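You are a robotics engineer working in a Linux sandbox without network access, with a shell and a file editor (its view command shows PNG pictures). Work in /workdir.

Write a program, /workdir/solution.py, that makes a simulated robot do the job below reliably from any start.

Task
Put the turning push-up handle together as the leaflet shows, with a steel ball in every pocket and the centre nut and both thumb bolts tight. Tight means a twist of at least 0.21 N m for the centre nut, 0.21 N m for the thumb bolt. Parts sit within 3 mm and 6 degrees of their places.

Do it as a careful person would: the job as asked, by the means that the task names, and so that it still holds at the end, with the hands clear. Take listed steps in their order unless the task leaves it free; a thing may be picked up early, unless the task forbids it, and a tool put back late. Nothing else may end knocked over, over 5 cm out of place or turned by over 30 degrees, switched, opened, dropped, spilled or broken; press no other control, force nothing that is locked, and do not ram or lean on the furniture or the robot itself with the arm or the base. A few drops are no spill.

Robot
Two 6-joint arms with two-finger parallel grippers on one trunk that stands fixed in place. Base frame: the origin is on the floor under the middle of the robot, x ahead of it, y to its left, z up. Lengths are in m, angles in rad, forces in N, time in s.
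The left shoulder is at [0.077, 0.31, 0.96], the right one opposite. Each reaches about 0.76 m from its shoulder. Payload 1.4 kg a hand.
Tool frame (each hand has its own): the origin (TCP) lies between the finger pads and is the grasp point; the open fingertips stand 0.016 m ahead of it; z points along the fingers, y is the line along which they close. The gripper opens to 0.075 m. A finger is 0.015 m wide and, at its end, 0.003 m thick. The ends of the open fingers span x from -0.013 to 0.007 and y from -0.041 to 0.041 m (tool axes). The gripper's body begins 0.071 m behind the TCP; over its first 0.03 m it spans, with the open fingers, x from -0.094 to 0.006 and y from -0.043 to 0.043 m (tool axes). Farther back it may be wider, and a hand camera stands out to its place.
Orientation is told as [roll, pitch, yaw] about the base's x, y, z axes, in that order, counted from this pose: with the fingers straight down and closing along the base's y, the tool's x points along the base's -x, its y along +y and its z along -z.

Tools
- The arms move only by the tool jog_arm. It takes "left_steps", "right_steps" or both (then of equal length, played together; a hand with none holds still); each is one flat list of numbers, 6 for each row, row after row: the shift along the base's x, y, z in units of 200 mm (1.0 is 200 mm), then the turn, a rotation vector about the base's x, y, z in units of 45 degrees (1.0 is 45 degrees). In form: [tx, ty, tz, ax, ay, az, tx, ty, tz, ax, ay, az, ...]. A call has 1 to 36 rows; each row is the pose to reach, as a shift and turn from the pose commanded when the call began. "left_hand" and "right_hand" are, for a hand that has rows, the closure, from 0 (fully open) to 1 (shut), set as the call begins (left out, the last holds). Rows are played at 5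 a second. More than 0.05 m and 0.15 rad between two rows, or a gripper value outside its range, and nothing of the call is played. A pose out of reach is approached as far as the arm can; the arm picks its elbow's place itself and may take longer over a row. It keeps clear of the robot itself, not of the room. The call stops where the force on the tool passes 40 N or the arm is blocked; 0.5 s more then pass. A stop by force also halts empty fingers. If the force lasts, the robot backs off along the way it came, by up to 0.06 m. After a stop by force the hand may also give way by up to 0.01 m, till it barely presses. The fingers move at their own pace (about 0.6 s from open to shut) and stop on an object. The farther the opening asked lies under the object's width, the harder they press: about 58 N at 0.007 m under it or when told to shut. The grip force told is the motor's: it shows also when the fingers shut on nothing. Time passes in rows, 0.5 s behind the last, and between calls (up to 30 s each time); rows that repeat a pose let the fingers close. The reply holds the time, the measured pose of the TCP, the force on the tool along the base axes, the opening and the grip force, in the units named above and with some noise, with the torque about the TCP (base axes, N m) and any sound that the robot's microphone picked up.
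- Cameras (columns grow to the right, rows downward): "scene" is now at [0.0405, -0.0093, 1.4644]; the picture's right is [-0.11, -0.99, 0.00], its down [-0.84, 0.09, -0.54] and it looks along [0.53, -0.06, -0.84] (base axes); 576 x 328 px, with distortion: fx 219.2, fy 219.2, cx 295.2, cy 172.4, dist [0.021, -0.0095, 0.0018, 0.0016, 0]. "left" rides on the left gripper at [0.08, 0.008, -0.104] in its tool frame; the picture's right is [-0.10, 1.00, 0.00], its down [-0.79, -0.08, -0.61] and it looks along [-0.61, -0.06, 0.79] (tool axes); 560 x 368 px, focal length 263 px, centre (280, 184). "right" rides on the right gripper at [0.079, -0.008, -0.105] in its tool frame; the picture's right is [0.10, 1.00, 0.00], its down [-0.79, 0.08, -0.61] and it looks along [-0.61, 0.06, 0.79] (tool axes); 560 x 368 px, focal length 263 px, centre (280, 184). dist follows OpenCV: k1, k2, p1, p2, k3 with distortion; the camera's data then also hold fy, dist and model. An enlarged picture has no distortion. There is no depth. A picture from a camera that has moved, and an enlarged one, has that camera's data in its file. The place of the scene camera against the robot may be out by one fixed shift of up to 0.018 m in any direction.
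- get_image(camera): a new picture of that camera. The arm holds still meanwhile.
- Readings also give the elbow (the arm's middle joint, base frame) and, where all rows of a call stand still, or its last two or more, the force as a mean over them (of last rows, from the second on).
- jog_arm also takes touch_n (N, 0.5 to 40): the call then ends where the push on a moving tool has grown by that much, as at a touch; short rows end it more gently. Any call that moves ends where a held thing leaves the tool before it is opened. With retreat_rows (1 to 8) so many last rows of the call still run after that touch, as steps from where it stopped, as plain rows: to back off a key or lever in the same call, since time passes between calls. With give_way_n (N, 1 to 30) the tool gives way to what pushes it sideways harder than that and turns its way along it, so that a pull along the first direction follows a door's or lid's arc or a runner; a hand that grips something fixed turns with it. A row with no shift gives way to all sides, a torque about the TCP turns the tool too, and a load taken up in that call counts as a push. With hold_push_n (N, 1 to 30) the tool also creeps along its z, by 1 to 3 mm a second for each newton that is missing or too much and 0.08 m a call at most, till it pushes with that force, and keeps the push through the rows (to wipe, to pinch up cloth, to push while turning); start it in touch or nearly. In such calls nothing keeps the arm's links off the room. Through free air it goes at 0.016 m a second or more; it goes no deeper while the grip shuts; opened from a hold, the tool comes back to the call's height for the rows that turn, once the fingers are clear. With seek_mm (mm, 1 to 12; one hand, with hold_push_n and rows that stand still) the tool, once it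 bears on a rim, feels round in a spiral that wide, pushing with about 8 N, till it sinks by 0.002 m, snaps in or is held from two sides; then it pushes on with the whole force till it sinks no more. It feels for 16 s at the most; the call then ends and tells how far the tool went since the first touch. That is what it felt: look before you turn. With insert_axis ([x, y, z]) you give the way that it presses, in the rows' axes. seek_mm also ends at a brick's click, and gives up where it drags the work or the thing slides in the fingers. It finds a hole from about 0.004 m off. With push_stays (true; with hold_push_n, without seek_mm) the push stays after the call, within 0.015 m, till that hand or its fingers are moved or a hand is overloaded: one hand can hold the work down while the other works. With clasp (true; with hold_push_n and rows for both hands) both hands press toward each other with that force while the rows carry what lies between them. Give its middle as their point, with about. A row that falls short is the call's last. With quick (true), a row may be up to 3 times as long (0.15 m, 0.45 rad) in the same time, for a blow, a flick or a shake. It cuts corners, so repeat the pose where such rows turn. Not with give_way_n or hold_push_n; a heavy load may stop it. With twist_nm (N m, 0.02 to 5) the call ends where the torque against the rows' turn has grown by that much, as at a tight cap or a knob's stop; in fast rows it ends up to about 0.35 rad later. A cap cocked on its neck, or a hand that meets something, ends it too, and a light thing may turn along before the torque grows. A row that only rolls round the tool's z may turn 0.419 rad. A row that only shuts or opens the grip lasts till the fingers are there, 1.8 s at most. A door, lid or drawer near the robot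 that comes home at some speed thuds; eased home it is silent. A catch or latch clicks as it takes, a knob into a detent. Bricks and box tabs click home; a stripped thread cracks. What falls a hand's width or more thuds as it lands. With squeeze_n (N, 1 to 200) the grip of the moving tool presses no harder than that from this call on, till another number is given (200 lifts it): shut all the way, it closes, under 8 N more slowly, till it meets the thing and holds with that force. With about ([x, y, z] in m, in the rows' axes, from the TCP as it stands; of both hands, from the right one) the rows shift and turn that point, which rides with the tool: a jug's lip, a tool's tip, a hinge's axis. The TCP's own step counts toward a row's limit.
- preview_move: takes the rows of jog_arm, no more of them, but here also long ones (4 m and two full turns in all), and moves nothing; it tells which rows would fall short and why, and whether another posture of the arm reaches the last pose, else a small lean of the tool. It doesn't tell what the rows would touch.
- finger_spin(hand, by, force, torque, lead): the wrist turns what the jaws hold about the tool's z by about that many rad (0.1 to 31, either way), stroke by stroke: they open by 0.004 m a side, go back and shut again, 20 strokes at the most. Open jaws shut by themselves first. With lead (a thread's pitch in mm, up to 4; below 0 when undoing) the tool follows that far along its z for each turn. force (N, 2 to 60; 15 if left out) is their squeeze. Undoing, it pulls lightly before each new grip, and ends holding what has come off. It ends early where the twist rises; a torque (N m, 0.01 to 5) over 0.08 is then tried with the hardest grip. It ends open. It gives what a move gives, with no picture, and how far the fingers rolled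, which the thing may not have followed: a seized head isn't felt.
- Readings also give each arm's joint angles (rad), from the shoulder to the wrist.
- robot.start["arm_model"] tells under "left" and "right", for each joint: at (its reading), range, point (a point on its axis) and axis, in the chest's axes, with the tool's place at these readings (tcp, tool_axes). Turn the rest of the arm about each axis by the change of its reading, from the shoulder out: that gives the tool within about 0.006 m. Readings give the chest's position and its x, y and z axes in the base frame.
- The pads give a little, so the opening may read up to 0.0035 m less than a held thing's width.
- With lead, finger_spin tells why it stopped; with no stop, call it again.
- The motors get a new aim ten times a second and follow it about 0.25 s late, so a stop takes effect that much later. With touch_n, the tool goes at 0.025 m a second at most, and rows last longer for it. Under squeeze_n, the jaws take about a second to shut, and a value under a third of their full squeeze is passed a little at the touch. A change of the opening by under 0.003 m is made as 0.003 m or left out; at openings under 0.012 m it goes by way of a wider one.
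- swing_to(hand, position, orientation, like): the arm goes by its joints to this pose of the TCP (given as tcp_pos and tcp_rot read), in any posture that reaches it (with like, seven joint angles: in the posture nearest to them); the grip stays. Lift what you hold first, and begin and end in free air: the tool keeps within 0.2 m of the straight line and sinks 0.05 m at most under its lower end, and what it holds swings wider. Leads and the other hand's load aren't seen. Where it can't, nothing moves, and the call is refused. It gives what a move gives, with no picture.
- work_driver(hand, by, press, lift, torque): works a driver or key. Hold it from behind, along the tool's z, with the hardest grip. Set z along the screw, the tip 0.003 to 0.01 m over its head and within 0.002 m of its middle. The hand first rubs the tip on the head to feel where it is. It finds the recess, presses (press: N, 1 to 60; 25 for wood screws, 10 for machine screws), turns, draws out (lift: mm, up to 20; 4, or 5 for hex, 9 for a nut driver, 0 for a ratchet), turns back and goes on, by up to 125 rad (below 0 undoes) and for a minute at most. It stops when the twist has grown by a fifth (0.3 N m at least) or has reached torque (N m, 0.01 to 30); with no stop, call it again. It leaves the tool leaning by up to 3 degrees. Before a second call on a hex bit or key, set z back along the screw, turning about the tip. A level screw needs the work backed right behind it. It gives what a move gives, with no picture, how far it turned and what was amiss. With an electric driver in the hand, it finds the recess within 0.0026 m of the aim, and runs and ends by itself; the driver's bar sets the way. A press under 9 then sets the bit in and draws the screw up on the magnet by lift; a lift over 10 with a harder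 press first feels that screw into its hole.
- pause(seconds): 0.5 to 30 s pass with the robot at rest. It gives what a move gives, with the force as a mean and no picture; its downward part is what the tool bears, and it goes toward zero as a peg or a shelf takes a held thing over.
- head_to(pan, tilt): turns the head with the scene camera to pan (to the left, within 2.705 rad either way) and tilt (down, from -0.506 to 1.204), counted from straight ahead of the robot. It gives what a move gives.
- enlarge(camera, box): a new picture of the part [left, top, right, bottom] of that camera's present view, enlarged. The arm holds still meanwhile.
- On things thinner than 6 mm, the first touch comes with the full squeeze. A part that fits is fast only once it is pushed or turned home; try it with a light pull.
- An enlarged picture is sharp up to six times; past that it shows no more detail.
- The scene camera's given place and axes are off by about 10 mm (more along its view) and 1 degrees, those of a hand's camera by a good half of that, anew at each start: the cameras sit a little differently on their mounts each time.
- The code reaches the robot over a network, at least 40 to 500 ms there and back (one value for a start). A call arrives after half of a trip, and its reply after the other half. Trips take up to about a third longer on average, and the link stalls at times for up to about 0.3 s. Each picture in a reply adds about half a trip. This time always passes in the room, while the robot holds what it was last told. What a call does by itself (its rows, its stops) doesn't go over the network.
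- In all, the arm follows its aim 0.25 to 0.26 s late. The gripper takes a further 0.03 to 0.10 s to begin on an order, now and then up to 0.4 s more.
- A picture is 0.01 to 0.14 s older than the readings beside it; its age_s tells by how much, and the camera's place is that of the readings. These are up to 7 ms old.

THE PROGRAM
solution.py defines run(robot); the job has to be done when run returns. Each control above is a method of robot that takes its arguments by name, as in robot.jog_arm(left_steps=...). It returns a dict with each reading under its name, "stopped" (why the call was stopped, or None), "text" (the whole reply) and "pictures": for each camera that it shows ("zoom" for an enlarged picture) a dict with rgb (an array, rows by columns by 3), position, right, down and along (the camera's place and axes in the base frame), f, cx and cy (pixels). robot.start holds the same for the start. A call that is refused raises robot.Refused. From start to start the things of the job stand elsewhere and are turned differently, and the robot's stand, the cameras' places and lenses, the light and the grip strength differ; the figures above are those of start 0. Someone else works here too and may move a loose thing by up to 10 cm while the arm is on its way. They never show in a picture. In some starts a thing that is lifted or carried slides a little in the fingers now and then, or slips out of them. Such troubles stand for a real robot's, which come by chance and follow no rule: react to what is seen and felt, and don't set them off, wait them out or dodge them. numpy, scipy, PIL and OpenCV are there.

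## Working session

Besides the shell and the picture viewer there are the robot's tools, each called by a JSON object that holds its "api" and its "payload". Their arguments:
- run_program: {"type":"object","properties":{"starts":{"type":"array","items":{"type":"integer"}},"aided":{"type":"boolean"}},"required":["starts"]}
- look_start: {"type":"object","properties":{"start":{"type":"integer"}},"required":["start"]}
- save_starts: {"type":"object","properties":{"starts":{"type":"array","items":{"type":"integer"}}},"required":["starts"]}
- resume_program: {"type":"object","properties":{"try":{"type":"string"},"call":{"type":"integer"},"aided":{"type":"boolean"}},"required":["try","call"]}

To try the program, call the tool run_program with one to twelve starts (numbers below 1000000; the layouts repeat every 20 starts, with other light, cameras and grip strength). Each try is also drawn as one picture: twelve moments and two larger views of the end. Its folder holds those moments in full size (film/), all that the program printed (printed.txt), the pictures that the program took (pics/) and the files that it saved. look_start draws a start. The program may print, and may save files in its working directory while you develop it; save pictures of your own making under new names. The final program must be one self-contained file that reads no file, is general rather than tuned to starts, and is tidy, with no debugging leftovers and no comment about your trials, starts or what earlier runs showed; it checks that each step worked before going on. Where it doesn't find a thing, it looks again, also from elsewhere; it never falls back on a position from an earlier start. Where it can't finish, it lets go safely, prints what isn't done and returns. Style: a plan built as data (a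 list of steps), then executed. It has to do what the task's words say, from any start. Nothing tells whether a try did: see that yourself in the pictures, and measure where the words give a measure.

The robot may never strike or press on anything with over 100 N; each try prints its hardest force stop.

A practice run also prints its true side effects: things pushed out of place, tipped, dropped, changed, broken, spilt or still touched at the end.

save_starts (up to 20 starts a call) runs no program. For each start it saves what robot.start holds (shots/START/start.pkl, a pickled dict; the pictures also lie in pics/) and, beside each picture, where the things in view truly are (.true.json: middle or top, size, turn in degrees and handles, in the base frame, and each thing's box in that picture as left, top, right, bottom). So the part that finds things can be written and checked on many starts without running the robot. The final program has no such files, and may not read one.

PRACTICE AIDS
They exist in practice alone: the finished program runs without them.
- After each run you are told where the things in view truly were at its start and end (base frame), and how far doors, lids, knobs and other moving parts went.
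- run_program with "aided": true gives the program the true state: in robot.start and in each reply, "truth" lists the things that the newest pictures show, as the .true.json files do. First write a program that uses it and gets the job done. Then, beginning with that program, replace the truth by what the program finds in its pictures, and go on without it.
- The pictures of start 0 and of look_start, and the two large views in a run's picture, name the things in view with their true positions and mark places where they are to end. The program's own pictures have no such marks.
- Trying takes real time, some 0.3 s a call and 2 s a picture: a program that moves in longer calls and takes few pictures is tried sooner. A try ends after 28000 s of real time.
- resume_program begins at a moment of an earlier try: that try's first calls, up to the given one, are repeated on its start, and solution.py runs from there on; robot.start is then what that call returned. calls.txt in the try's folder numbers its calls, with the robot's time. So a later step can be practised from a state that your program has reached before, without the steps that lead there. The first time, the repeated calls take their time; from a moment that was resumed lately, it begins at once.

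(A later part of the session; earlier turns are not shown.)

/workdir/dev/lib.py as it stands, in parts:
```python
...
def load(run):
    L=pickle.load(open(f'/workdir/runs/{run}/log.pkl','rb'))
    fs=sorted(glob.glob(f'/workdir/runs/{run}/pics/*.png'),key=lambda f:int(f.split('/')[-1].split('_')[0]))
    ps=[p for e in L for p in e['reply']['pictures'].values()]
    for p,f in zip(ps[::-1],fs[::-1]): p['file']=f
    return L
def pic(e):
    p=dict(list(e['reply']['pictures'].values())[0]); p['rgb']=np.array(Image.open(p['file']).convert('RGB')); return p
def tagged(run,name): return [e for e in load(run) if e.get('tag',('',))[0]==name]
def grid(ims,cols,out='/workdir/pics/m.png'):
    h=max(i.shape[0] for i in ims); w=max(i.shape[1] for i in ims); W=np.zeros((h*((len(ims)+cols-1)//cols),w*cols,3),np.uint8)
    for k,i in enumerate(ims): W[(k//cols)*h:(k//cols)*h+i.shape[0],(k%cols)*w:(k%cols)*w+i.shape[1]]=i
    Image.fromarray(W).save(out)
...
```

```bash
cd /workdir; cat dev/vis0.py; cat dev/t9.py; cat dev/t8.py; head -60 pics/survey.txt
```

```text
from base0 import *
import cv2, glob, json
from PIL import Image
def apply(T,P): return P@T[:3,:3].T+T[:3,3]
def campose(p): 
    U,_,V=np.linalg.svd(np.c_[p['right'],p['down'],p['along']]); return pose(U@V,p['position'])
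def step(x): return pose(rot(x[3:6]),x[:3])
class View:
    def __init__(s,p):
        s.rgb=p['rgb']; s.f=p['f']; s.c=np.array([p['cx'],p['cy']]); s.told=campose(p); s.h,s.w=s.rgb.shape[:2]
        s.img=cv2.GaussianBlur(np.log(s.rgb.astype(np.float32)+20),(0,0),0.8)
    def px(s,P): return s.f*P[...,:2]/P[...,2:]+s.c-0.5
class Shape:
    def __init__(s): s.tubes=[]; s.circles=[]; s.cones=[]; s.lines=[]; s.hulls=[]; s.balls=[]
    def tube(s,x,y,ri,ro,z0,z1,edges='TBSt'):
        s.tubes.append((x,y,ri,ro,z0,z1))
        if 'T' in edges: s.circles.append((x,y,z1,ro))
        if 'B' in edges: s.circles.append((x,y,z0,ro))
        if 't' in edges and ri: s.circles.append((x,y,z1,ri))
        if 'b' in edges and ri: s.circles.append((x,y,z0,ri))
        if 'S' in edges: s.cones.append((x,y,ro,z0,z1))
        return s
    def blocks(s,eye,P,eps=2e-4):
        D=P-eye; L=np.linalg.norm(D,axis=1); D=D/L[:,None]; hit=np.zeros(len(P),bool)
        dz=np.where(abs(D[:,2])<1e-9,1e-9,D[:,2]); a=D[:,0]**2+D[:,1]**2+1e-12
        for x,y,ri,ro,z0,z1 in s.tubes:
            ox,oy=eye[0]-x,eye[1]-y; t0=(z0+eps-eye[2])/dz; t1=(z1-eps-eye[2])/dz
            b=(ox*D[:,0]+oy*D[:,1])/a; disc=b*b-(ox*ox+oy*oy-(ro-eps)**2)/a; q=np.sqrt(np.maximum(disc,0))
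            lo=np.maximum(np.maximum(np.minimum(t0,t1),-b-q),0); hi=np.minimum(np.minimum(np.maximum(t0,t1),-b+q),L)
            m=(disc>0)&(hi>lo)
            if ri: m&=np.maximum(np.hypot(ox+lo*D[:,0],oy+lo*D[:,1]),np.hypot(ox+hi*D[:,0],oy+hi*D[:,1]))>ri+eps
            hit|=m
        for H in s.hulls:
            num=-(H[:,:3]@eye+H[:,3]+eps); den=D@H[:,:3].T; den=np.where(abs(den)<1e-9,1e-9,den); t=num/den
            hit|=np.maximum(np.where(den<0,t,-9).max(1),0)<np.minimum(np.where(den>0,t,9).min(1),L)
        return hit
    def samples(s,eye,gap,counts=None):
        P=[];Tn=[];used=[]
        def num(n):
            n=int(np.clip(n,4,90)) if counts is None else counts[len(used)]; used.append(n); return n
        for x,y,z,r in s.circles:
            n=num(max(2*np.pi*r/gap,12)); a=np.arange(n)*2*np.pi/n; c,si=np.cos(a),np.sin(a)
            P.append(np.c_[x+r*c,y+r*si,0*a+z]); Tn.append(np.c_[-si,c,0*a])
        for x,y,r,z0,z1 in s.cones:
            n=num((z1-z0)/gap); z=z0+(z1-z0)*(np.arange(n)+.5)/n
            d=max(np.hypot(eye[0]-x,eye[1]-y),r*1.001); a=np.arctan2(eye[1]-y,eye[0]-x)
            for sg in (1,-1):
                b=a+sg*np.arccos(r/d); P.append(np.c_[0*z+x+r*np.cos(b),0*z+y+r*np.sin(b),z]); Tn.append(np.tile([0,0,1.],(n,1)))
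        for A,B in s.lines:
            A=np.array(A,float);B=np.array(B,float); l=np.linalg.norm(B-A); n=num(l/gap); t=(np.arange(n)+.5)/n
            P.append(A+np.outer(t,B-A)); Tn.append(np.tile((B-A)/l,(n,1)))
        for x,y,z,r in s.balls:
            c=np.array([x,y,z]); v=eye-c; d=np.linalg.norm(v); v/=d; e1=np.cross(v,[.3,.5,.1]); e1/=np.linalg.norm(e1); e2=np.cross(v,e1)
            n=num(max(2*np.pi*r/gap,16)); a=np.arange(n)*2*np.pi/n; rr=r*np.sqrt(1-(r/d)**2)
            P.append(c+v*r*r/d+rr*(np.outer(np.cos(a),e1)+np.outer(np.sin(a),e2))); Tn.append(np.outer(-np.sin(a),e1)+np.outer(np.cos(a),e2))
        return np.vstack(P),np.vstack(Tn),used
def profiles(v,uv,nrm,K):
    o=np.arange(-K-1,K+2,dtype=np.float32); tan=np.c_[-nrm[:,1],nrm[:,0]]; acc=0
    for t in (-1.5,0,1.5):
        X=(uv+t*tan)[:,None,:]+o[None,:,None]*nrm[:,None,:]
        acc=acc+cv2.remap(v.img,X[...,0].astype(np.float32),X[...,1].astype(np.float32),cv2.INTER_LINEAR,borderMode=cv2.BORDER_REPLICATE)
    return np.linalg.norm(acc[:,2:]-acc[:,:-2],axis=2)/6
def match(v,uv,nrm,sig):
    K=int(min(3*sig+2,40)); g=profiles(v,uv,nrm,K); o=np.arange(-K,K+1)
    pk=np.zeros_like(g); pk[:,1:-1]=np.where((g[:,1:-1]>=g[:,2:])&(g[:,1:-1]>g[:,:-2]),g[:,1:-1],0)
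    sc=pk/(pk+0.06)*np.exp(-0.5*(o/(1.5*sig))**2); i=np.clip(sc.argmax(1),1,2*K-1); r=np.arange(len(i))
    a,b,c=g[r,i-1],g[r,i],g[r,i+1]; d=o[i]+np.clip(0.5*(a-c)/np.minimum(a-2*b+c,-1e-6),-.5,.5)
    w=np.where(pk[r,i]>0,b*b/(b*b+0.025**2),0)
    return d,w
def visible(v,sh,T,gap_px=5,occ=(),counts=None):
    eye=inv(T)[:3,3]; P,Tn,used=sh.samples(eye,gap_px*np.linalg.norm(eye)/v.f)
    Q=apply(T,P); uv=v.px(Q); t=v.px(Q+1e-4*Tn@T[:3,:3].T)-uv; t/=np.linalg.norm(t,axis=1)[:,None]+1e-12
    m=~sh.blocks(eye,P)&(uv>3).all(1)&(uv[:,0]<v.w-4)&(uv[:,1]<v.h-4)&(Q[:,2]>0.02)
    for so,To in occ:
        Ti=inv(To); m&=~so.blocks(Ti[:3,3],apply(Ti,Q))
    return P,uv,np.c_[t[:,1],-t[:,0]],m,used
def shift_search(v,uv,nrm,R):
    gx=cv2.Sobel(v.img,cv2.CV_32F,1,0,scale=1/8); gy=cv2.Sobel(v.img,cv2.CV_32F,0,1,scale=1/8)
    k=(np.round(np.arctan2(nrm[:,1],nrm[:,0])/(np.pi/8)).astype(int))%8; S=np.zeros((2*R+1,2*R+1),np.float32); I=np.round(uv).astype(int)
    for j in range(8):
        a=j*np.pi/8; c,s=np.cos(a),np.sin(a); g=np.linalg.norm(gx*c+gy*s,axis=2); n=np.linalg.norm(-gx*s+gy*c,axis=2)
        g=np.maximum(g-n,0); g=cv2.GaussianBlur(g/(g+0.04),(0,0),2); g=np.pad(g,R)
        for x,y in I[k==j]: S+=g[y:y+2*R+1,x:x+2*R+1]
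    y,x=np.unravel_index(S.argmax(),S.shape); return np.array([x-R,y-R]),S.max()/len(uv)
def fit6(v,sh,T,sigs=(6,4,3,2,1.5,1,1),R=0,occ=()):
    if R:
        P,uv,n,m,_=visible(v,sh,T,occ=occ); d,sc=shift_search(v,uv[m],n[m],R)
        c=apply(T,P[m]).mean(0); c2=np.r_[(v.px(c)+d+0.5-v.c)/v.f,1]; w=np.cross(c/np.linalg.norm(c),c2/np.linalg.norm(c2)); T=pose(rot(w),[0,0,0])@T
    for sg in sigs:
        P,uv,n,m,_=visible(v,sh,T,occ=occ); P,uv,n=P[m],uv[m],n[m]; d,w=match(v,uv,n,sg)
        J=np.stack([((v.px(apply(T@step(e*1e-5),P))-uv)*n).sum(1)/1e-5 for e in np.eye(6)],1); x=np.zeros(6)
        for it in range(4):
            r=d-J@x; ww=w/(1+(r/sg)**2)**2; H=J.T@(J*ww[:,None])+np.diag([1e3]*3+[10]*3); x=np.linalg.solve(H,J.T@(ww*d))
        T=T@step(x)
    return T,(w*(abs(r)<1.5)).sum()/len(w),np.sqrt((ww*r*r).sum()/ww.sum())
def draw(v,items,k=2,occ=()):
    im=cv2.resize(v.rgb,None,fx=k,fy=k,interpolation=cv2.INTER_CUBIC)
    for sh,T in items:
        P,uv,n,m,_=visible(v,sh,T,4,occ)
        for u in uv[m]: cv2.circle(im,tuple(np.round((u+.5)*k-.5).astype(int).tolist()),1,(0,255,0),-1)
    return im
def load(run):
    L=pickle.load(open(f'/workdir/runs/{run}/log.pkl','rb'))
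    fs=sorted(glob.glob(f'/workdir/runs/{run}/pics/*.png'),key=lambda f:int(f.split('/')[-1].split('_')[0]))[3:]
    ps=[p for e in L for p in e['reply']['pictures'].values()]
    assert len(fs)==len(ps),(len(fs),len(ps))
    for p,f in zip(ps,fs): p['file']=f
    return L
def view(e):
    p=dict(list(e['reply']['pictures'].values())[0]); p['rgb']=np.array(Image.open(p['file']).convert('RGB')); return View(p)
def grid(ims,cols,out='/workdir/pics/m.png'):
    h=max(i.shape[0] for i in ims); w=max(i.shape[1] for i in ims); W=np.zeros((h*((len(ims)+cols-1)//cols),w*cols,3),np.uint8)
    for k,i in enumerate(ims): W[(k//cols)*h:(k//cols)*h+i.shape[0],(k%cols)*w:(k%cols)*w+i.shape[1]]=i
    Image.fromarray(W).save(out)
def base_shape(d):
    s=Shape().tube(0,0,0,d['R'],0,d['h'],'')
    s.circles+=[(0,0,d['h']-d['ch'],d['R']),(0,0,d['z0'],d['R'])]; s.tubes=[(0,0,0,d['R'],0,d['h']-d['ch'])]
    for k in range(6):
        a=k*np.pi/3+d['a0']; s.tube(d['pr']*np.cos(a),d['pr']*np.sin(a),d['ri'],d['ro'],d['h'],d['ph'],'TBtb')
    s.tube(0,0,0,d['sr'],d['h'],d['sh'],'TS'); s.tube(0,0,0,d['tr'],d['sh'],d['th'],'S')
    return s
BASE=dict(R=0.08,h=0.010,ch=0.001,z0=0.0,pr=0.052,ri=0.0085,ro=0.012,ph=0.014,sr=0.006,sh=0.038,tr=0.005,th=0.054,a0=0)
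def best6(v,sh,T,R=90,n=6,occ=(),seed=0,s=0.05):
    rng=np.random.default_rng(seed); out=[fit6(v,sh,T,R=R,occ=occ)]
    for i in range(n):
        T0=max(out,key=lambda o:o[1])[0]
        out.append(fit6(v,sh,T0@step(np.r_[rng.normal(0,.001,3),rng.normal(0,s*.5,3)]),sigs=(10,8,6,4,3,2,1.5,1,1),occ=occ))
    return max(out,key=lambda o:o[1])
def dims(vs,Ts,make,d,keys,sigs=(3,2,2,1.5,1,1),occ=None,prior=None):
    d=dict(d); Ts=list(Ts); nk=len(keys)
    for sg in sigs:
        sh=make(d); shs=[make({**d,k:d[k]+1e-5}) for k in keys]; blocks=[]
        for i,(v,T) in enumerate(zip(vs,Ts)):
            P,uv,n,m,used=visible(v,sh,T,occ=occ[i] if occ else ()); eye=inv(T)[:3,3]; dd,w=match(v,uv[m],n[m],sg)
            J=[((v.px(apply(T@step(e*1e-5),P))-uv)*n).sum(1)/1e-5 for e in np.eye(6)]
            K=[((v.px(apply(T,s2.samples(eye,1,used)[0]))-uv)*n).sum(1)/1e-5 for s2 in shs]
            blocks.append((np.array(J).T[m],np.array(K).T[m],dd,w))
        N=6*len(vs)+nk; x=np.zeros(N)
        for it in range(4):
            H=np.diag(([1e3]*3+[10]*3)*len(vs)+[1e5]*nk).astype(float) if prior is None else np.diag(list(prior)*len(vs)+[1e5]*nk).astype(float); g=np.zeros(N)
            for i,(J,K,dd,w) in enumerate(blocks):
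                ix=np.r_[6*i:6*i+6,N-nk:N]; A=np.c_[J,K]; r=dd-A@x[ix]; ww=w/(1+(r/sg)**2)**2
                H[np.ix_(ix,ix)]+=A.T@(A*ww[:,None]); g[ix]+=A.T@(ww*dd)
            x=np.linalg.solve(H,g)
        Ts=[T@step(x[6*i:6*i+6]) for i,T in enumerate(Ts)]
        for k,dx in zip(keys,x[N-nk:]): d[k]+=dx
    print({k:round(float(d[k])*1000,2) for k in keys})
    return d,Ts
def tagged(run,name): return [e for e in load(run) if e.get('tag',('',))[0]==name]
def calcam(s,h,told):
    c=pickle.load(open('/workdir/dev/cal.pkl','rb'))[s,h]; X=fk(h,ik(h,told@inv(c['M0']))+c['dq']); X[:3,3]+=c['p0']; return X,X@c['M']
FING=dict(xf=0.0066,zt=0.016,t0=0.0028,t1=0.0072,t2=0.009,t3=0.018,xb=-0.005,xs=-0.03,e=0.0,e2=0.0,xo=0.006,xo2=0.006,zc=0.016)
def finger_shape(d,gap):
    sh=Shape()
    for s in (1,-1):
        y=lambda t:s*(gap/2+t)
        sh.lines+=[((d['xo'],y(d['t0']),0.0145),(d['xo'],y(d['t1']),-0.008)),((d['xo2'],y(d['t2']),-0.014),(d['xo2'],y(d['t3']),-0.033)),
                   ((d['xb']-0.0005,y(d['e']),0.0155),(d['xs'],y(d['e2']),-0.0115)),((d['xf']-.001,y(d['e']),d['zt']),(d['xb']+.001,y(d['e']),d['zt'])),
                   ((d['xf'],y(0.0),d['zc']),(d['xf'],y(0.0018),d['zc']))]
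    return sh
from lib import *
def bush(d): return Shape().tube(d['ri'],d['ro'],0,d['h'])
def nut(d):
    s=Shape().star(d['r'],d['l'],d['z0'],d['h']).circle(0,0,d['h'],d['ri'],1,-1); return s
def upright(d):
    s=Shape().tube(0,d['ro'],0,d['h1']).tube(d['ri'],d['rs'],d['h1'],d['h']); return s
def ball(d): s=Shape(); s.sphere=d['r']; return s
def disc(d):
    s=Shape().tube(d['ri'],d['R'],0,d['h'])
    for x in (d['x'],-d['x']):
        s.tube(0,d['so'],d['h'],d['f'],x,rims=False).tube(d['si'],d['so'],d['f'],d['top'],x,rims=False)
        s.circle(x,0,d['top'],d['so']).circle(x,0,d['top'],d['si'],1,-1).circle(x,0,d['h'],d['so'],-1).circle(x,0,d['f'],d['hole'],1,-1).circle(x,0,d['f'],d['si'],-1,-1)
    return s
jobs=[('bronze bush',bush,dict(ri=.0063,ro=.01,h=.026),['ri','ro'],{10:(0.494,0.101,0,0)}),
('centre nut',nut,dict(r=.0145,l=.001,z0=.004,h=.0166,ri=.004),['r','l','z0','ri'],{10:(0.332,-0.107,3,0),0:(0.546,0.215,9,0)}),
('upright',upright,dict(ro=.011,h1=.055,ri=.0036,rs=.006,h=.061),['ro','h1','ri','rs'],{10:(0.344,0.285,0,0),0:(0.359,0.226,0,0)}),
('steel ball',ball,dict(r=.008),['r'],{10:(0.391,0.312,0,0.008)}),
('turning disc',disc,dict(ri=.0105,R=.074,h=.008,x=.057,so=.015,si=.0115,f=.016,top=.026,hole=.003),['ri','h','x','so','si','f','top','hole'],{10:(0.377,-0.262,4,0),0:(0.393,-0.304,-101,0)})]
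ims=[]
for name,make,d,keys,where in jobs:
    vs=[];Ts=[]
    for s,(x,y,yaw,z) in where.items():
        for e in tagged(f'005_start{s}',name):
            v=calview(e,s); T=standing((x,y),yaw*DEG,TABLE_Z+z); T,sc=slide(v,make(d),T,0.006)
            f=fit([v],make(d),T,belief([.003,.003,.001],[.003,.003,.1]),spreads=(10,8,6,4,3,2,1.5,1)); vs.append(v); Ts.append(f.pose)
    print(name); d,Ts=dims(vs,Ts,make,d,keys,belief([.003,.003,.001],[.003,.003,.1]),(6,4,3,2,2,1.5,1,1))
    F=[fit([v],make(d),T,belief([.01,.01,.01],[.003,.003,.1]),spreads=(2,1.5,1,1)) for v,T in zip(vs,Ts)]
    print(np.array([f.quality for f in F]).round(2)); print((np.array([f.pose[:3,3] for f in F])*1000).round(1).T)
    ims+=[draw(vs[i],[(make(d),Ts[i])],1.0) for i in (0,2,4)]
grid(ims[:9]+ims[12:],3)
from vis0 import *
cal=pickle.load(open('cal.pkl','rb')); groups=[]
for s in (0,10):
    E=tagged(f'005_start{s}','fingers')
    for h in SIDE:
        vs=[(view(e),e['last'][h+'_finger_gap']) for e in E if e['args']['camera']==h and e['tag'][1]>0.03]
        T=inv(cal[s,h]['M']); v,g=vs[0]; sh=finger_shape(FING,g)
        P,uv,n,m,_=visible(v,sh,T); d,sc=shift_search(v,uv[m],n[m],40); T=T.copy(); T[:2,3]+=d/v.f*0.14; print(s,h,d,sc,[g for v,g in vs])
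        groups.append([vs,T,T.copy(),cal[s,h]])
d=dict(FING); keys=['t0','t1','t2','t3','xb','xs','e','e2','xo','xo2','zc']; nk=len(keys)
for sg in (8,6,4,3,2,2,1.5,1,1,1):
    N=6*len(groups)+nk; blocks=[]
    for i,(vs,T,T0,c) in enumerate(groups):
        for v,g in vs:
            P,uv,n,m,used=visible(v,finger_shape(d,g),T,3); dd,w=match(v,uv[m],n[m],sg)
            J=[((v.px(apply(T@step(e*1e-5),P))-uv)*n).sum(1)/1e-5 for e in np.eye(6)]
            J+=[((v.px(apply(T,finger_shape({**d,k:d[k]+1e-5},g).samples(np.zeros(3),1,used)[0]))-uv)*n).sum(1)/1e-5 for k in keys]
            blocks.append((np.r_[6*i:6*i+6,N-nk:N],np.array(J).T[m],dd,w))
    x=np.zeros(N)
    for it in range(4):
        H=np.diag(([1e4]*3+[3e5]*3)*len(groups)+[3e6 if sg>3 else 5e5]*nk).astype(float); gr=np.zeros(N)
        for i,(vs,T,T0,c) in enumerate(groups): gr[6*i+3:6*i+6]=3e5*rotvec(T[:3,:3].T@T0[:3,:3])
        gr[N-nk:]=H.diagonal()[N-nk:]*[FING[k]-d[k] for k in keys]
        for ix,A,dd,w in blocks:
            r=dd-A@x[ix]; ww=w/(1+(r/sg)**2)**2; H[np.ix_(ix,ix)]+=A.T@(A*ww[:,None]); gr[ix]+=A.T@(ww*dd)
        x=np.linalg.solve(H,gr)
    for i,G in enumerate(groups): G[1]=G[1]@step(x[6*i:6*i+6])
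    for k,dx in zip(keys,x[N-nk:]): d[k]+=dx
print({k:round(float(v),5) for k,v in d.items()}, np.median(abs(r)))
for vs,T,T0,c in groups: X=c['M']@T; print(inv(T)[:3,3]*1e3,'finger in flange',X[:3,3]*1e3,np.degrees(rotvec(X[:3,:3])),'mount rot',np.degrees(rotvec((c['M0']@T)[:3,:3])))
grid([draw(v,[(finger_shape(d,g),groups[i][1])],1.5) for i in (1,2) for v,g in groups[i][0]],2)
pickle.dump(d,open('fing.pkl','wb'))
== 0 [0.2681, 0.4513, 1.0124] [0.2849, -0.1738, 1.0258] [-0.106, 1.005] [-0.0001, 0.0001, 0.9599]
    bronze bush [0.564, 0.273, 0.753] [0.02, 0.02, 0.026] -140.0 0 [0.74, 0.766]
    centre nut [0.546, 0.215, 0.748] [0.031, 0.031, 0.017] 9.0 0 [0.74, 0.757]
    grip bar [0.69, -0.342, 0.756] [0.14, 0.033, 0.033] 179.0 0 [0.74, 0.773]
    handle base [0.496, -0.056, 0.767] [0.16, 0.16, 0.054] -178.0 0 [0.74, 0.794]
    pencil [0.42, 0.7, 0.964] [0.172, 0.008, 0.008] -100.0 0 [0.96, 0.968]
    steel ball [0.358, 0.175, 0.748] [0.016, 0.016, 0.016] 97.0 0 [0.74, 0.756]
    steel ball [0.381, -0.101, 0.748] [0.016, 0.016, 0.016] -12.0 0 [0.74, 0.756]
    steel ball [0.511, 0.298, 0.748] [0.016, 0.016, 0.016] -3.0 0 [0.74, 0.756]
    steel ball [0.523, 0.119, 0.748] [0.016, 0.016, 0.016] -114.0 0 [0.74, 0.756]
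    steel ball [0.592, 0.349, 0.748] [0.016, 0.016, 0.016] -9.0 0 [0.74, 0.756]
    thumb bolt [0.535, -0.245, 0.749] [0.029, 0.029, 0.091] -174.0 82 [0.727, 0.771]
    thumb bolt [0.703, -0.183, 0.749] [0.029, 0.029, 0.091] 167.0 82 [0.728, 0.77]
    top accessory chest drawer [0.465, 0.82, 0.863] None None None None
    turning disc [0.393, -0.304, 0.753] [0.148, 0.148, 0.026] -101.0 0 [0.74, 0.766]
    upright [0.359, 0.226, 0.77] [0.022, 0.022, 0.061] -38.0 0 [0.74, 0.801]
    upright [0.372, 0.315, 0.77] [0.022, 0.022, 0.061] -49.0 0 [0.74, 0.801]
== 1 [0.3141, 0.1116, 0.9784] [0.3067, -0.13, 1.0055] [-0.131, 1.056] [0.0, 0.0001, 0.96]
    bronze bush [0.506, 0.313, 0.753] [0.02, 0.02, 0.026] -170.0 0 [0.74, 0.766]
    centre nut [0.369, 0.366, 0.748] [0.031, 0.031, 0.017] -40.0 0 [0.74, 0.757]
    grip bar [0.651, -0.186, 0.756] [0.14, 0.033, 0.033] -104.0 0 [0.74, 0.773]
    handle base [0.473, 0.017, 0.767] [0.16, 0.16, 0.054] -85.0 0 [0.74, 0.794]
    leaflet [0.659, 0.158, 0.882] [0.42, 0.155, 0.283] -90.0 0 [0.74, 1.023]
    steel ball [0.285, 0.082, 0.748] [0.016, 0.016, 0.016] -141.0 0 [0.74, 0.756]
    steel ball [0.305, 0.221, 0.748] [0.016, 0.016, 0.016] -96.0 0 [0.74, 0.756]
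    steel ball [0.308, -0.002, 0.748] [0.016, 0.016, 0.016] -70.0 0 [0.74, 0.756]
    steel ball [0.324, -0.125, 0.748] [0.016, 0.016, 0.016] -92.0 0 [0.74, 0.756]
    steel ball [0.416, 0.362, 0.748] [0.016, 0.016, 0.016] -96.0 0 [0.74, 0.756]
    steel ball [0.469, 0.196, 0.748] [0.016, 0.016, 0.016] -98.0 0 [0.74, 0.756]
    thumb bolt [0.41, -0.312, 0.749] [0.029, 0.029, 0.091] -93.0 82 [0.725, 0.773]
    thumb bolt [0.464, -0.237, 0.749] [0.029, 0.029, 0.091] -33.0 82 [0.727, 0.772]
    turning disc [0.606, -0.437, 0.753] [0.148, 0.148, 0.026] 5.0 0 [0.74, 0.766]
    upright [0.346, 0.136, 0.77] [0.022, 0.022, 0.061] 135.0 0 [0.74, 0.801]
    upright [0.515, 0.17, 0.77] [0.022, 0.022, 0.061] -40.0 0 [0.74, 0.801]
== 2 [0.3363, 0.2104, 0.9573] [0.2906, -0.419, 1.0103] [-0.017, 1.014] [0.0, 0.0002, 0.9599]
    bronze bush [0.584, 0.081, 0.753] [0.02, 0.02, 0.026] 44.0 0 [0.74, 0.766]
    centre nut [0.528, 0.255, 0.748] [0.031, 0.031, 0.017] 0.0 0 [0.74, 0.757]
    green plug [0.477, -0.541, 0.747] [0.014, 0.014, 0.072] 1.0 90 [0.739, 0.754]
    grip bar [0.575, -0.171, 0.756] [0.14, 0.033, 0.033] 105.0 10 [0.732, 0.78]
    handle base [0.455, 0.057, 0.767] [0.16, 0.16, 0.054] -74.0 0 [0.74, 0.794]
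    steel ball [0.352, 0.233, 0.748] [0.016, 0.016, 0.016] 127.0 0 [0.74, 0.756]
    steel ball [0.399, 0.18, 0.748] [0.016, 0.016, 0.016] 175.0 0 [0.74, 0.756]
    steel ball [0.47, 0.503, 0.748] [0.016, 0.016, 0.016] -82.0 0 [0.74, 0.756]
    steel ball [0.525, 0.211, 0.748] [0.016, 0.016, 0.016] -28.0 0 [0.74, 0.756]
    steel ball [0.594, 0.238, 0.748] [0.016, 0.016, 0.016] 42.0 0 [0.74, 0.756]
    thumb bolt [0.487, -0.33, 0.749] [0.029, 0.029, 0.091] -100.0 82 [0.725, 0.773]
    thumb bolt [0.721, -0.068, 0.749] [0.029, 0.029, 0.091] -22.0 82 [0.728, 0.77]
    turning disc [0.43, -0.138, 0.753] [0.148, 0.148, 0.026] -87.0 0 [0.74, 0.766]
    upright [0.44, 0.398, 0.77] [0.022, 0.022, 0.061] -174.0 0 [0.74, 0.801]
    upright [0.47, 0.439, 0.77] [0.022, 0.022, 0.061] -94.0 0 [0.74, 0.801]
    yellow plug [0.405, -0.511, 0.747] [0.014, 0.014, 0.072] 1.0 90 [0.739, 0.754]
== 3 [0.3067, 0.3305, 0.956] [0.2719, 0.033, 0.9558] [0.333, 1.112] [-0.0001, 0.0001, 0.9601]
    bronze bush [0.21, 0.368, 0.753] [0.02, 0.02, 0.026] 129.0 0 [0.74, 0.766]
    centre nut [0.375, 0.258, 0.748] [0.031, 0.031, 0.017] -149.0 0 [0.74, 0.757]
    grip bar [0.47, -0.075, 0.762] [0.14, 0.033, 0.033] -90.0 0 [0.745, 0.778]
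    handle base [0.368, 0.129, 0.767] [0.16, 0.16, 0.054] -90.0 0 [0.74, 0.794]
    leaflet [0.561, 0.275, 0.882] [0.42, 0.155, 0.283] -91.0 0 [0.74, 1.023]
    steel ball [0.249, 0.176, 0.748] [0.016, 0.016, 0.016] 32.0 0 [0.74, 0.756]
    steel ball [0.251, 0.435, 0.748] [0.016, 0.016, 0.016] 105.0 0 [0.74, 0.756]
    steel ball [0.298, 0.262, 0.756] [0.016, 0.016, 0.016] 84.0 0 [0.748, 0.764]
```

View /workdir/start0/pics/000_scene.png

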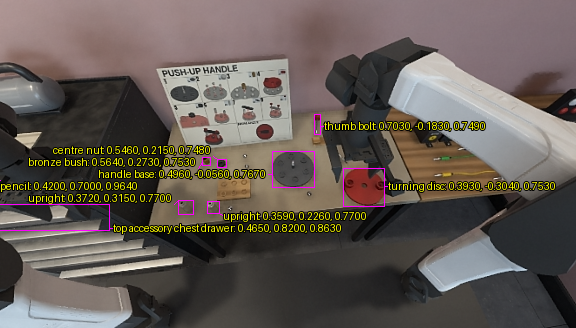

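```bash
cd /workdir/dev; cat > t10.py <<'E'
from lib import *
import sys
for name in sys.argv[1:]:
    ims=[]
    for s in (0,10):
        E=tagged(f'005_start{s}',name); print(name,s,len(E),[e['tag'] for e in E][:3])
        ims+=[pic(e)['rgb'] for e in E]
    grid(ims[:12],3,f'/workdir/pics/m_{name[:4]}.png')
E
python3 t10.py 'thumb bolt' 'grip bar' tray rest block; grep -A18 '== 10 ' ../pics/survey.txt; python3 -c "
import json;print(json.dumps(json.load(open('/workdir/shots/0/pics/000_scene.true.json')))[:1500])"
```

```text
thumb bolt 0 7 [('thumb bolt', array([ 0.535, -0.245,  0.749])), ('thumb bolt', array([ 0.535, -0.245,  0.749])), ('thumb bolt', array([ 0.535, -0.245,  0.749]))]
thumb bolt 10 7 [('thumb bolt', array([ 0.552, -0.341,  0.749])), ('thumb bolt', array([ 0.552, -0.341,  0.749])), ('thumb bolt', array([ 0.552, -0.341,  0.749]))]
grip bar 0 0 []
grip bar 10 7 [('grip bar', array([ 0.653, -0.262,  0.756])), ('grip bar', array([ 0.653, -0.262,  0.756])), ('grip bar', array([ 0.653, -0.262,  0.756]))]
tray 0 7 [('tray', array([0.43, 0.15, 0.75])), ('tray', array([0.43, 0.15, 0.75])), ('tray', array([0.43, 0.15, 0.75]))]
tray 10 0 []
rest 0 7 [('rest', array([ 0.59, -0.23,  0.75])), ('rest', array([ 0.59, -0.23,  0.75])), ('rest', array([ 0.59, -0.23,  0.75]))]
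rest 10 0 []
block 0 7 [('block', array([ 0.55, -0.39,  0.76])), ('block', array([ 0.55, -0.39,  0.76])), ('block', array([ 0.55, -0.39,  0.76]))]
block 10 0 []
== 10 [0.3564, 0.1738, 0.9572] [0.3579, -0.1679, 0.9564] [0.108, 1.087] [-0.0, -0.0001, 0.9599]
    bronze bush [0.494, 0.101, 0.753] [0.02, 0.02, 0.026] -49.0 0 [0.74, 0.766]
    centre nut [0.332, -0.107, 0.748] [0.031, 0.031, 0.017] 3.0 0 [0.74, 0.757]
    grip bar [0.653, -0.262, 0.756] [0.14, 0.033, 0.033] 82.0 0 [0.74, 0.773]
    handle base [0.48, -0.025, 0.767] [0.16, 0.16, 0.054] -90.0 0 [0.74, 0.794]
    leaflet [0.654, 0.115, 0.882] [0.42, 0.155, 0.283] -90.0 0 [0.74, 1.023]
    steel ball [0.29, 0.172, 0.748] [0.016, 0.016, 0.016] 173.0 0 [0.74, 0.756]
    steel ball [0.305, -0.012, 0.748] [0.016, 0.016, 0.016] 50.0 0 [0.74, 0.756]
    steel ball [0.336, 0.04, 0.748] [0.016, 0.016, 0.016] 17.0 0 [0.74, 0.756]
    steel ball [0.346, 0.172, 0.756] [0.016, 0.016, 0.016] -14.0 0 [0.748, 0.764]
    steel ball [0.391, 0.312, 0.748] [0.016, 0.016, 0.016] 170.0 0 [0.74, 0.756]
    steel ball [0.477, 0.204, 0.748] [0.016, 0.016, 0.016] -116.0 0 [0.74, 0.756]
    thumb bolt [0.552, -0.341, 0.749] [0.029, 0.029, 0.091] -86.0 82 [0.725, 0.773]
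    thumb bolt [0.607, -0.155, 0.749] [0.029, 0.029, 0.091] 20.0 82 [0.724, 0.774]
    turning disc [0.377, -0.262, 0.753] [0.148, 0.148, 0.026] 4.0 0 [0.74, 0.766]
    upright [0.344, 0.285, 0.77] [0.022, 0.022, 0.061] -175.0 0 [0.74, 0.801]
    upright [0.48, 0.252, 0.77] [0.022, 0.022, 0.061] 96.0 0 [0.74, 0.801]
== 11 [0.2739, 0.579, 0.9588] [0.2684, -0.0537, 0.9574] [0.101, 0.972] [0.0001, 0.0001, 0.96]
    bronze bush [0.557, 0.393, 0.753] [0.02, 0.02, 0.026] 150.0 0 [0.74, 0.766]
{"time_s": 0.0, "things": [{"name": "handle base", "centre": [0.496, -0.056, 0.767], "size": [0.16, 0.16, 0.054], "yaw": -178.0, "tilt": 0, "foot_top_z": [0.74, 0.794], "box": [272, 151, 314, 187]}, {"name": "steel ball", "centre": [0.523, 0.119, 0.748], "size": [0.016, 0.016, 0.016], "yaw": -114.0, "tilt": 0, "foot_top_z": [0.74, 0.756]}, {"name": "steel ball", "centre": [0.511, 0.298, 0.748], "size": [0.016, 0.016, 0.016], "yaw": -3.0, "tilt": 0, "foot_top_z": [0.74, 0.756]}, {"name": "steel ball", "centre": [0.358, 0.175, 0.748], "size": [0.016, 0.016, 0.016], "yaw": 97.0, "tilt": 0, "foot_top_z": [0.74, 0.756]}, {"name": "steel ball", "centre": [0.592, 0.349, 0.748], "size": [0.016, 0.016, 0.016], "yaw": -9.0, "tilt": 0, "foot_top_z": [0.74, 0.756]}, {"name": "steel ball", "centre": [0.381, -0.101, 0.748], "size": [0.016, 0.016, 0.016], "yaw": -12.0, "tilt": 0, "foot_top_z": [0.74, 0.756]}, {"name": "bronze bush", "centre": [0.564, 0.273, 0.753], "size": [0.02, 0.02, 0.026], "yaw": -140.0, "tilt": 0, "foot_top_z": [0.74, 0.766], "box": [202, 157, 210, 165]}, {"name": "turning disc", "centre": [0.393, -0.304, 0.753], "size": [0.148, 0.148, 0.026], "yaw": -101.0, "tilt": 0, "foot_top_z": [0.74, 0.766], "box": [343, 168, 384, 206]}, {"name": "grip bar", "centre": [0.69, -0.342, 0.756], "size":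 [0.14, 0.033, 0.033], "yaw": 179.0, "tilt": 0, "foot_top_z": [0.74, 0.773]}, {"name": "upright", "centre": [0.359, 0.226, 0.77], "size": [0.022, 0.022, 0.061], "yaw": -38.0, "tilt": 0,
```

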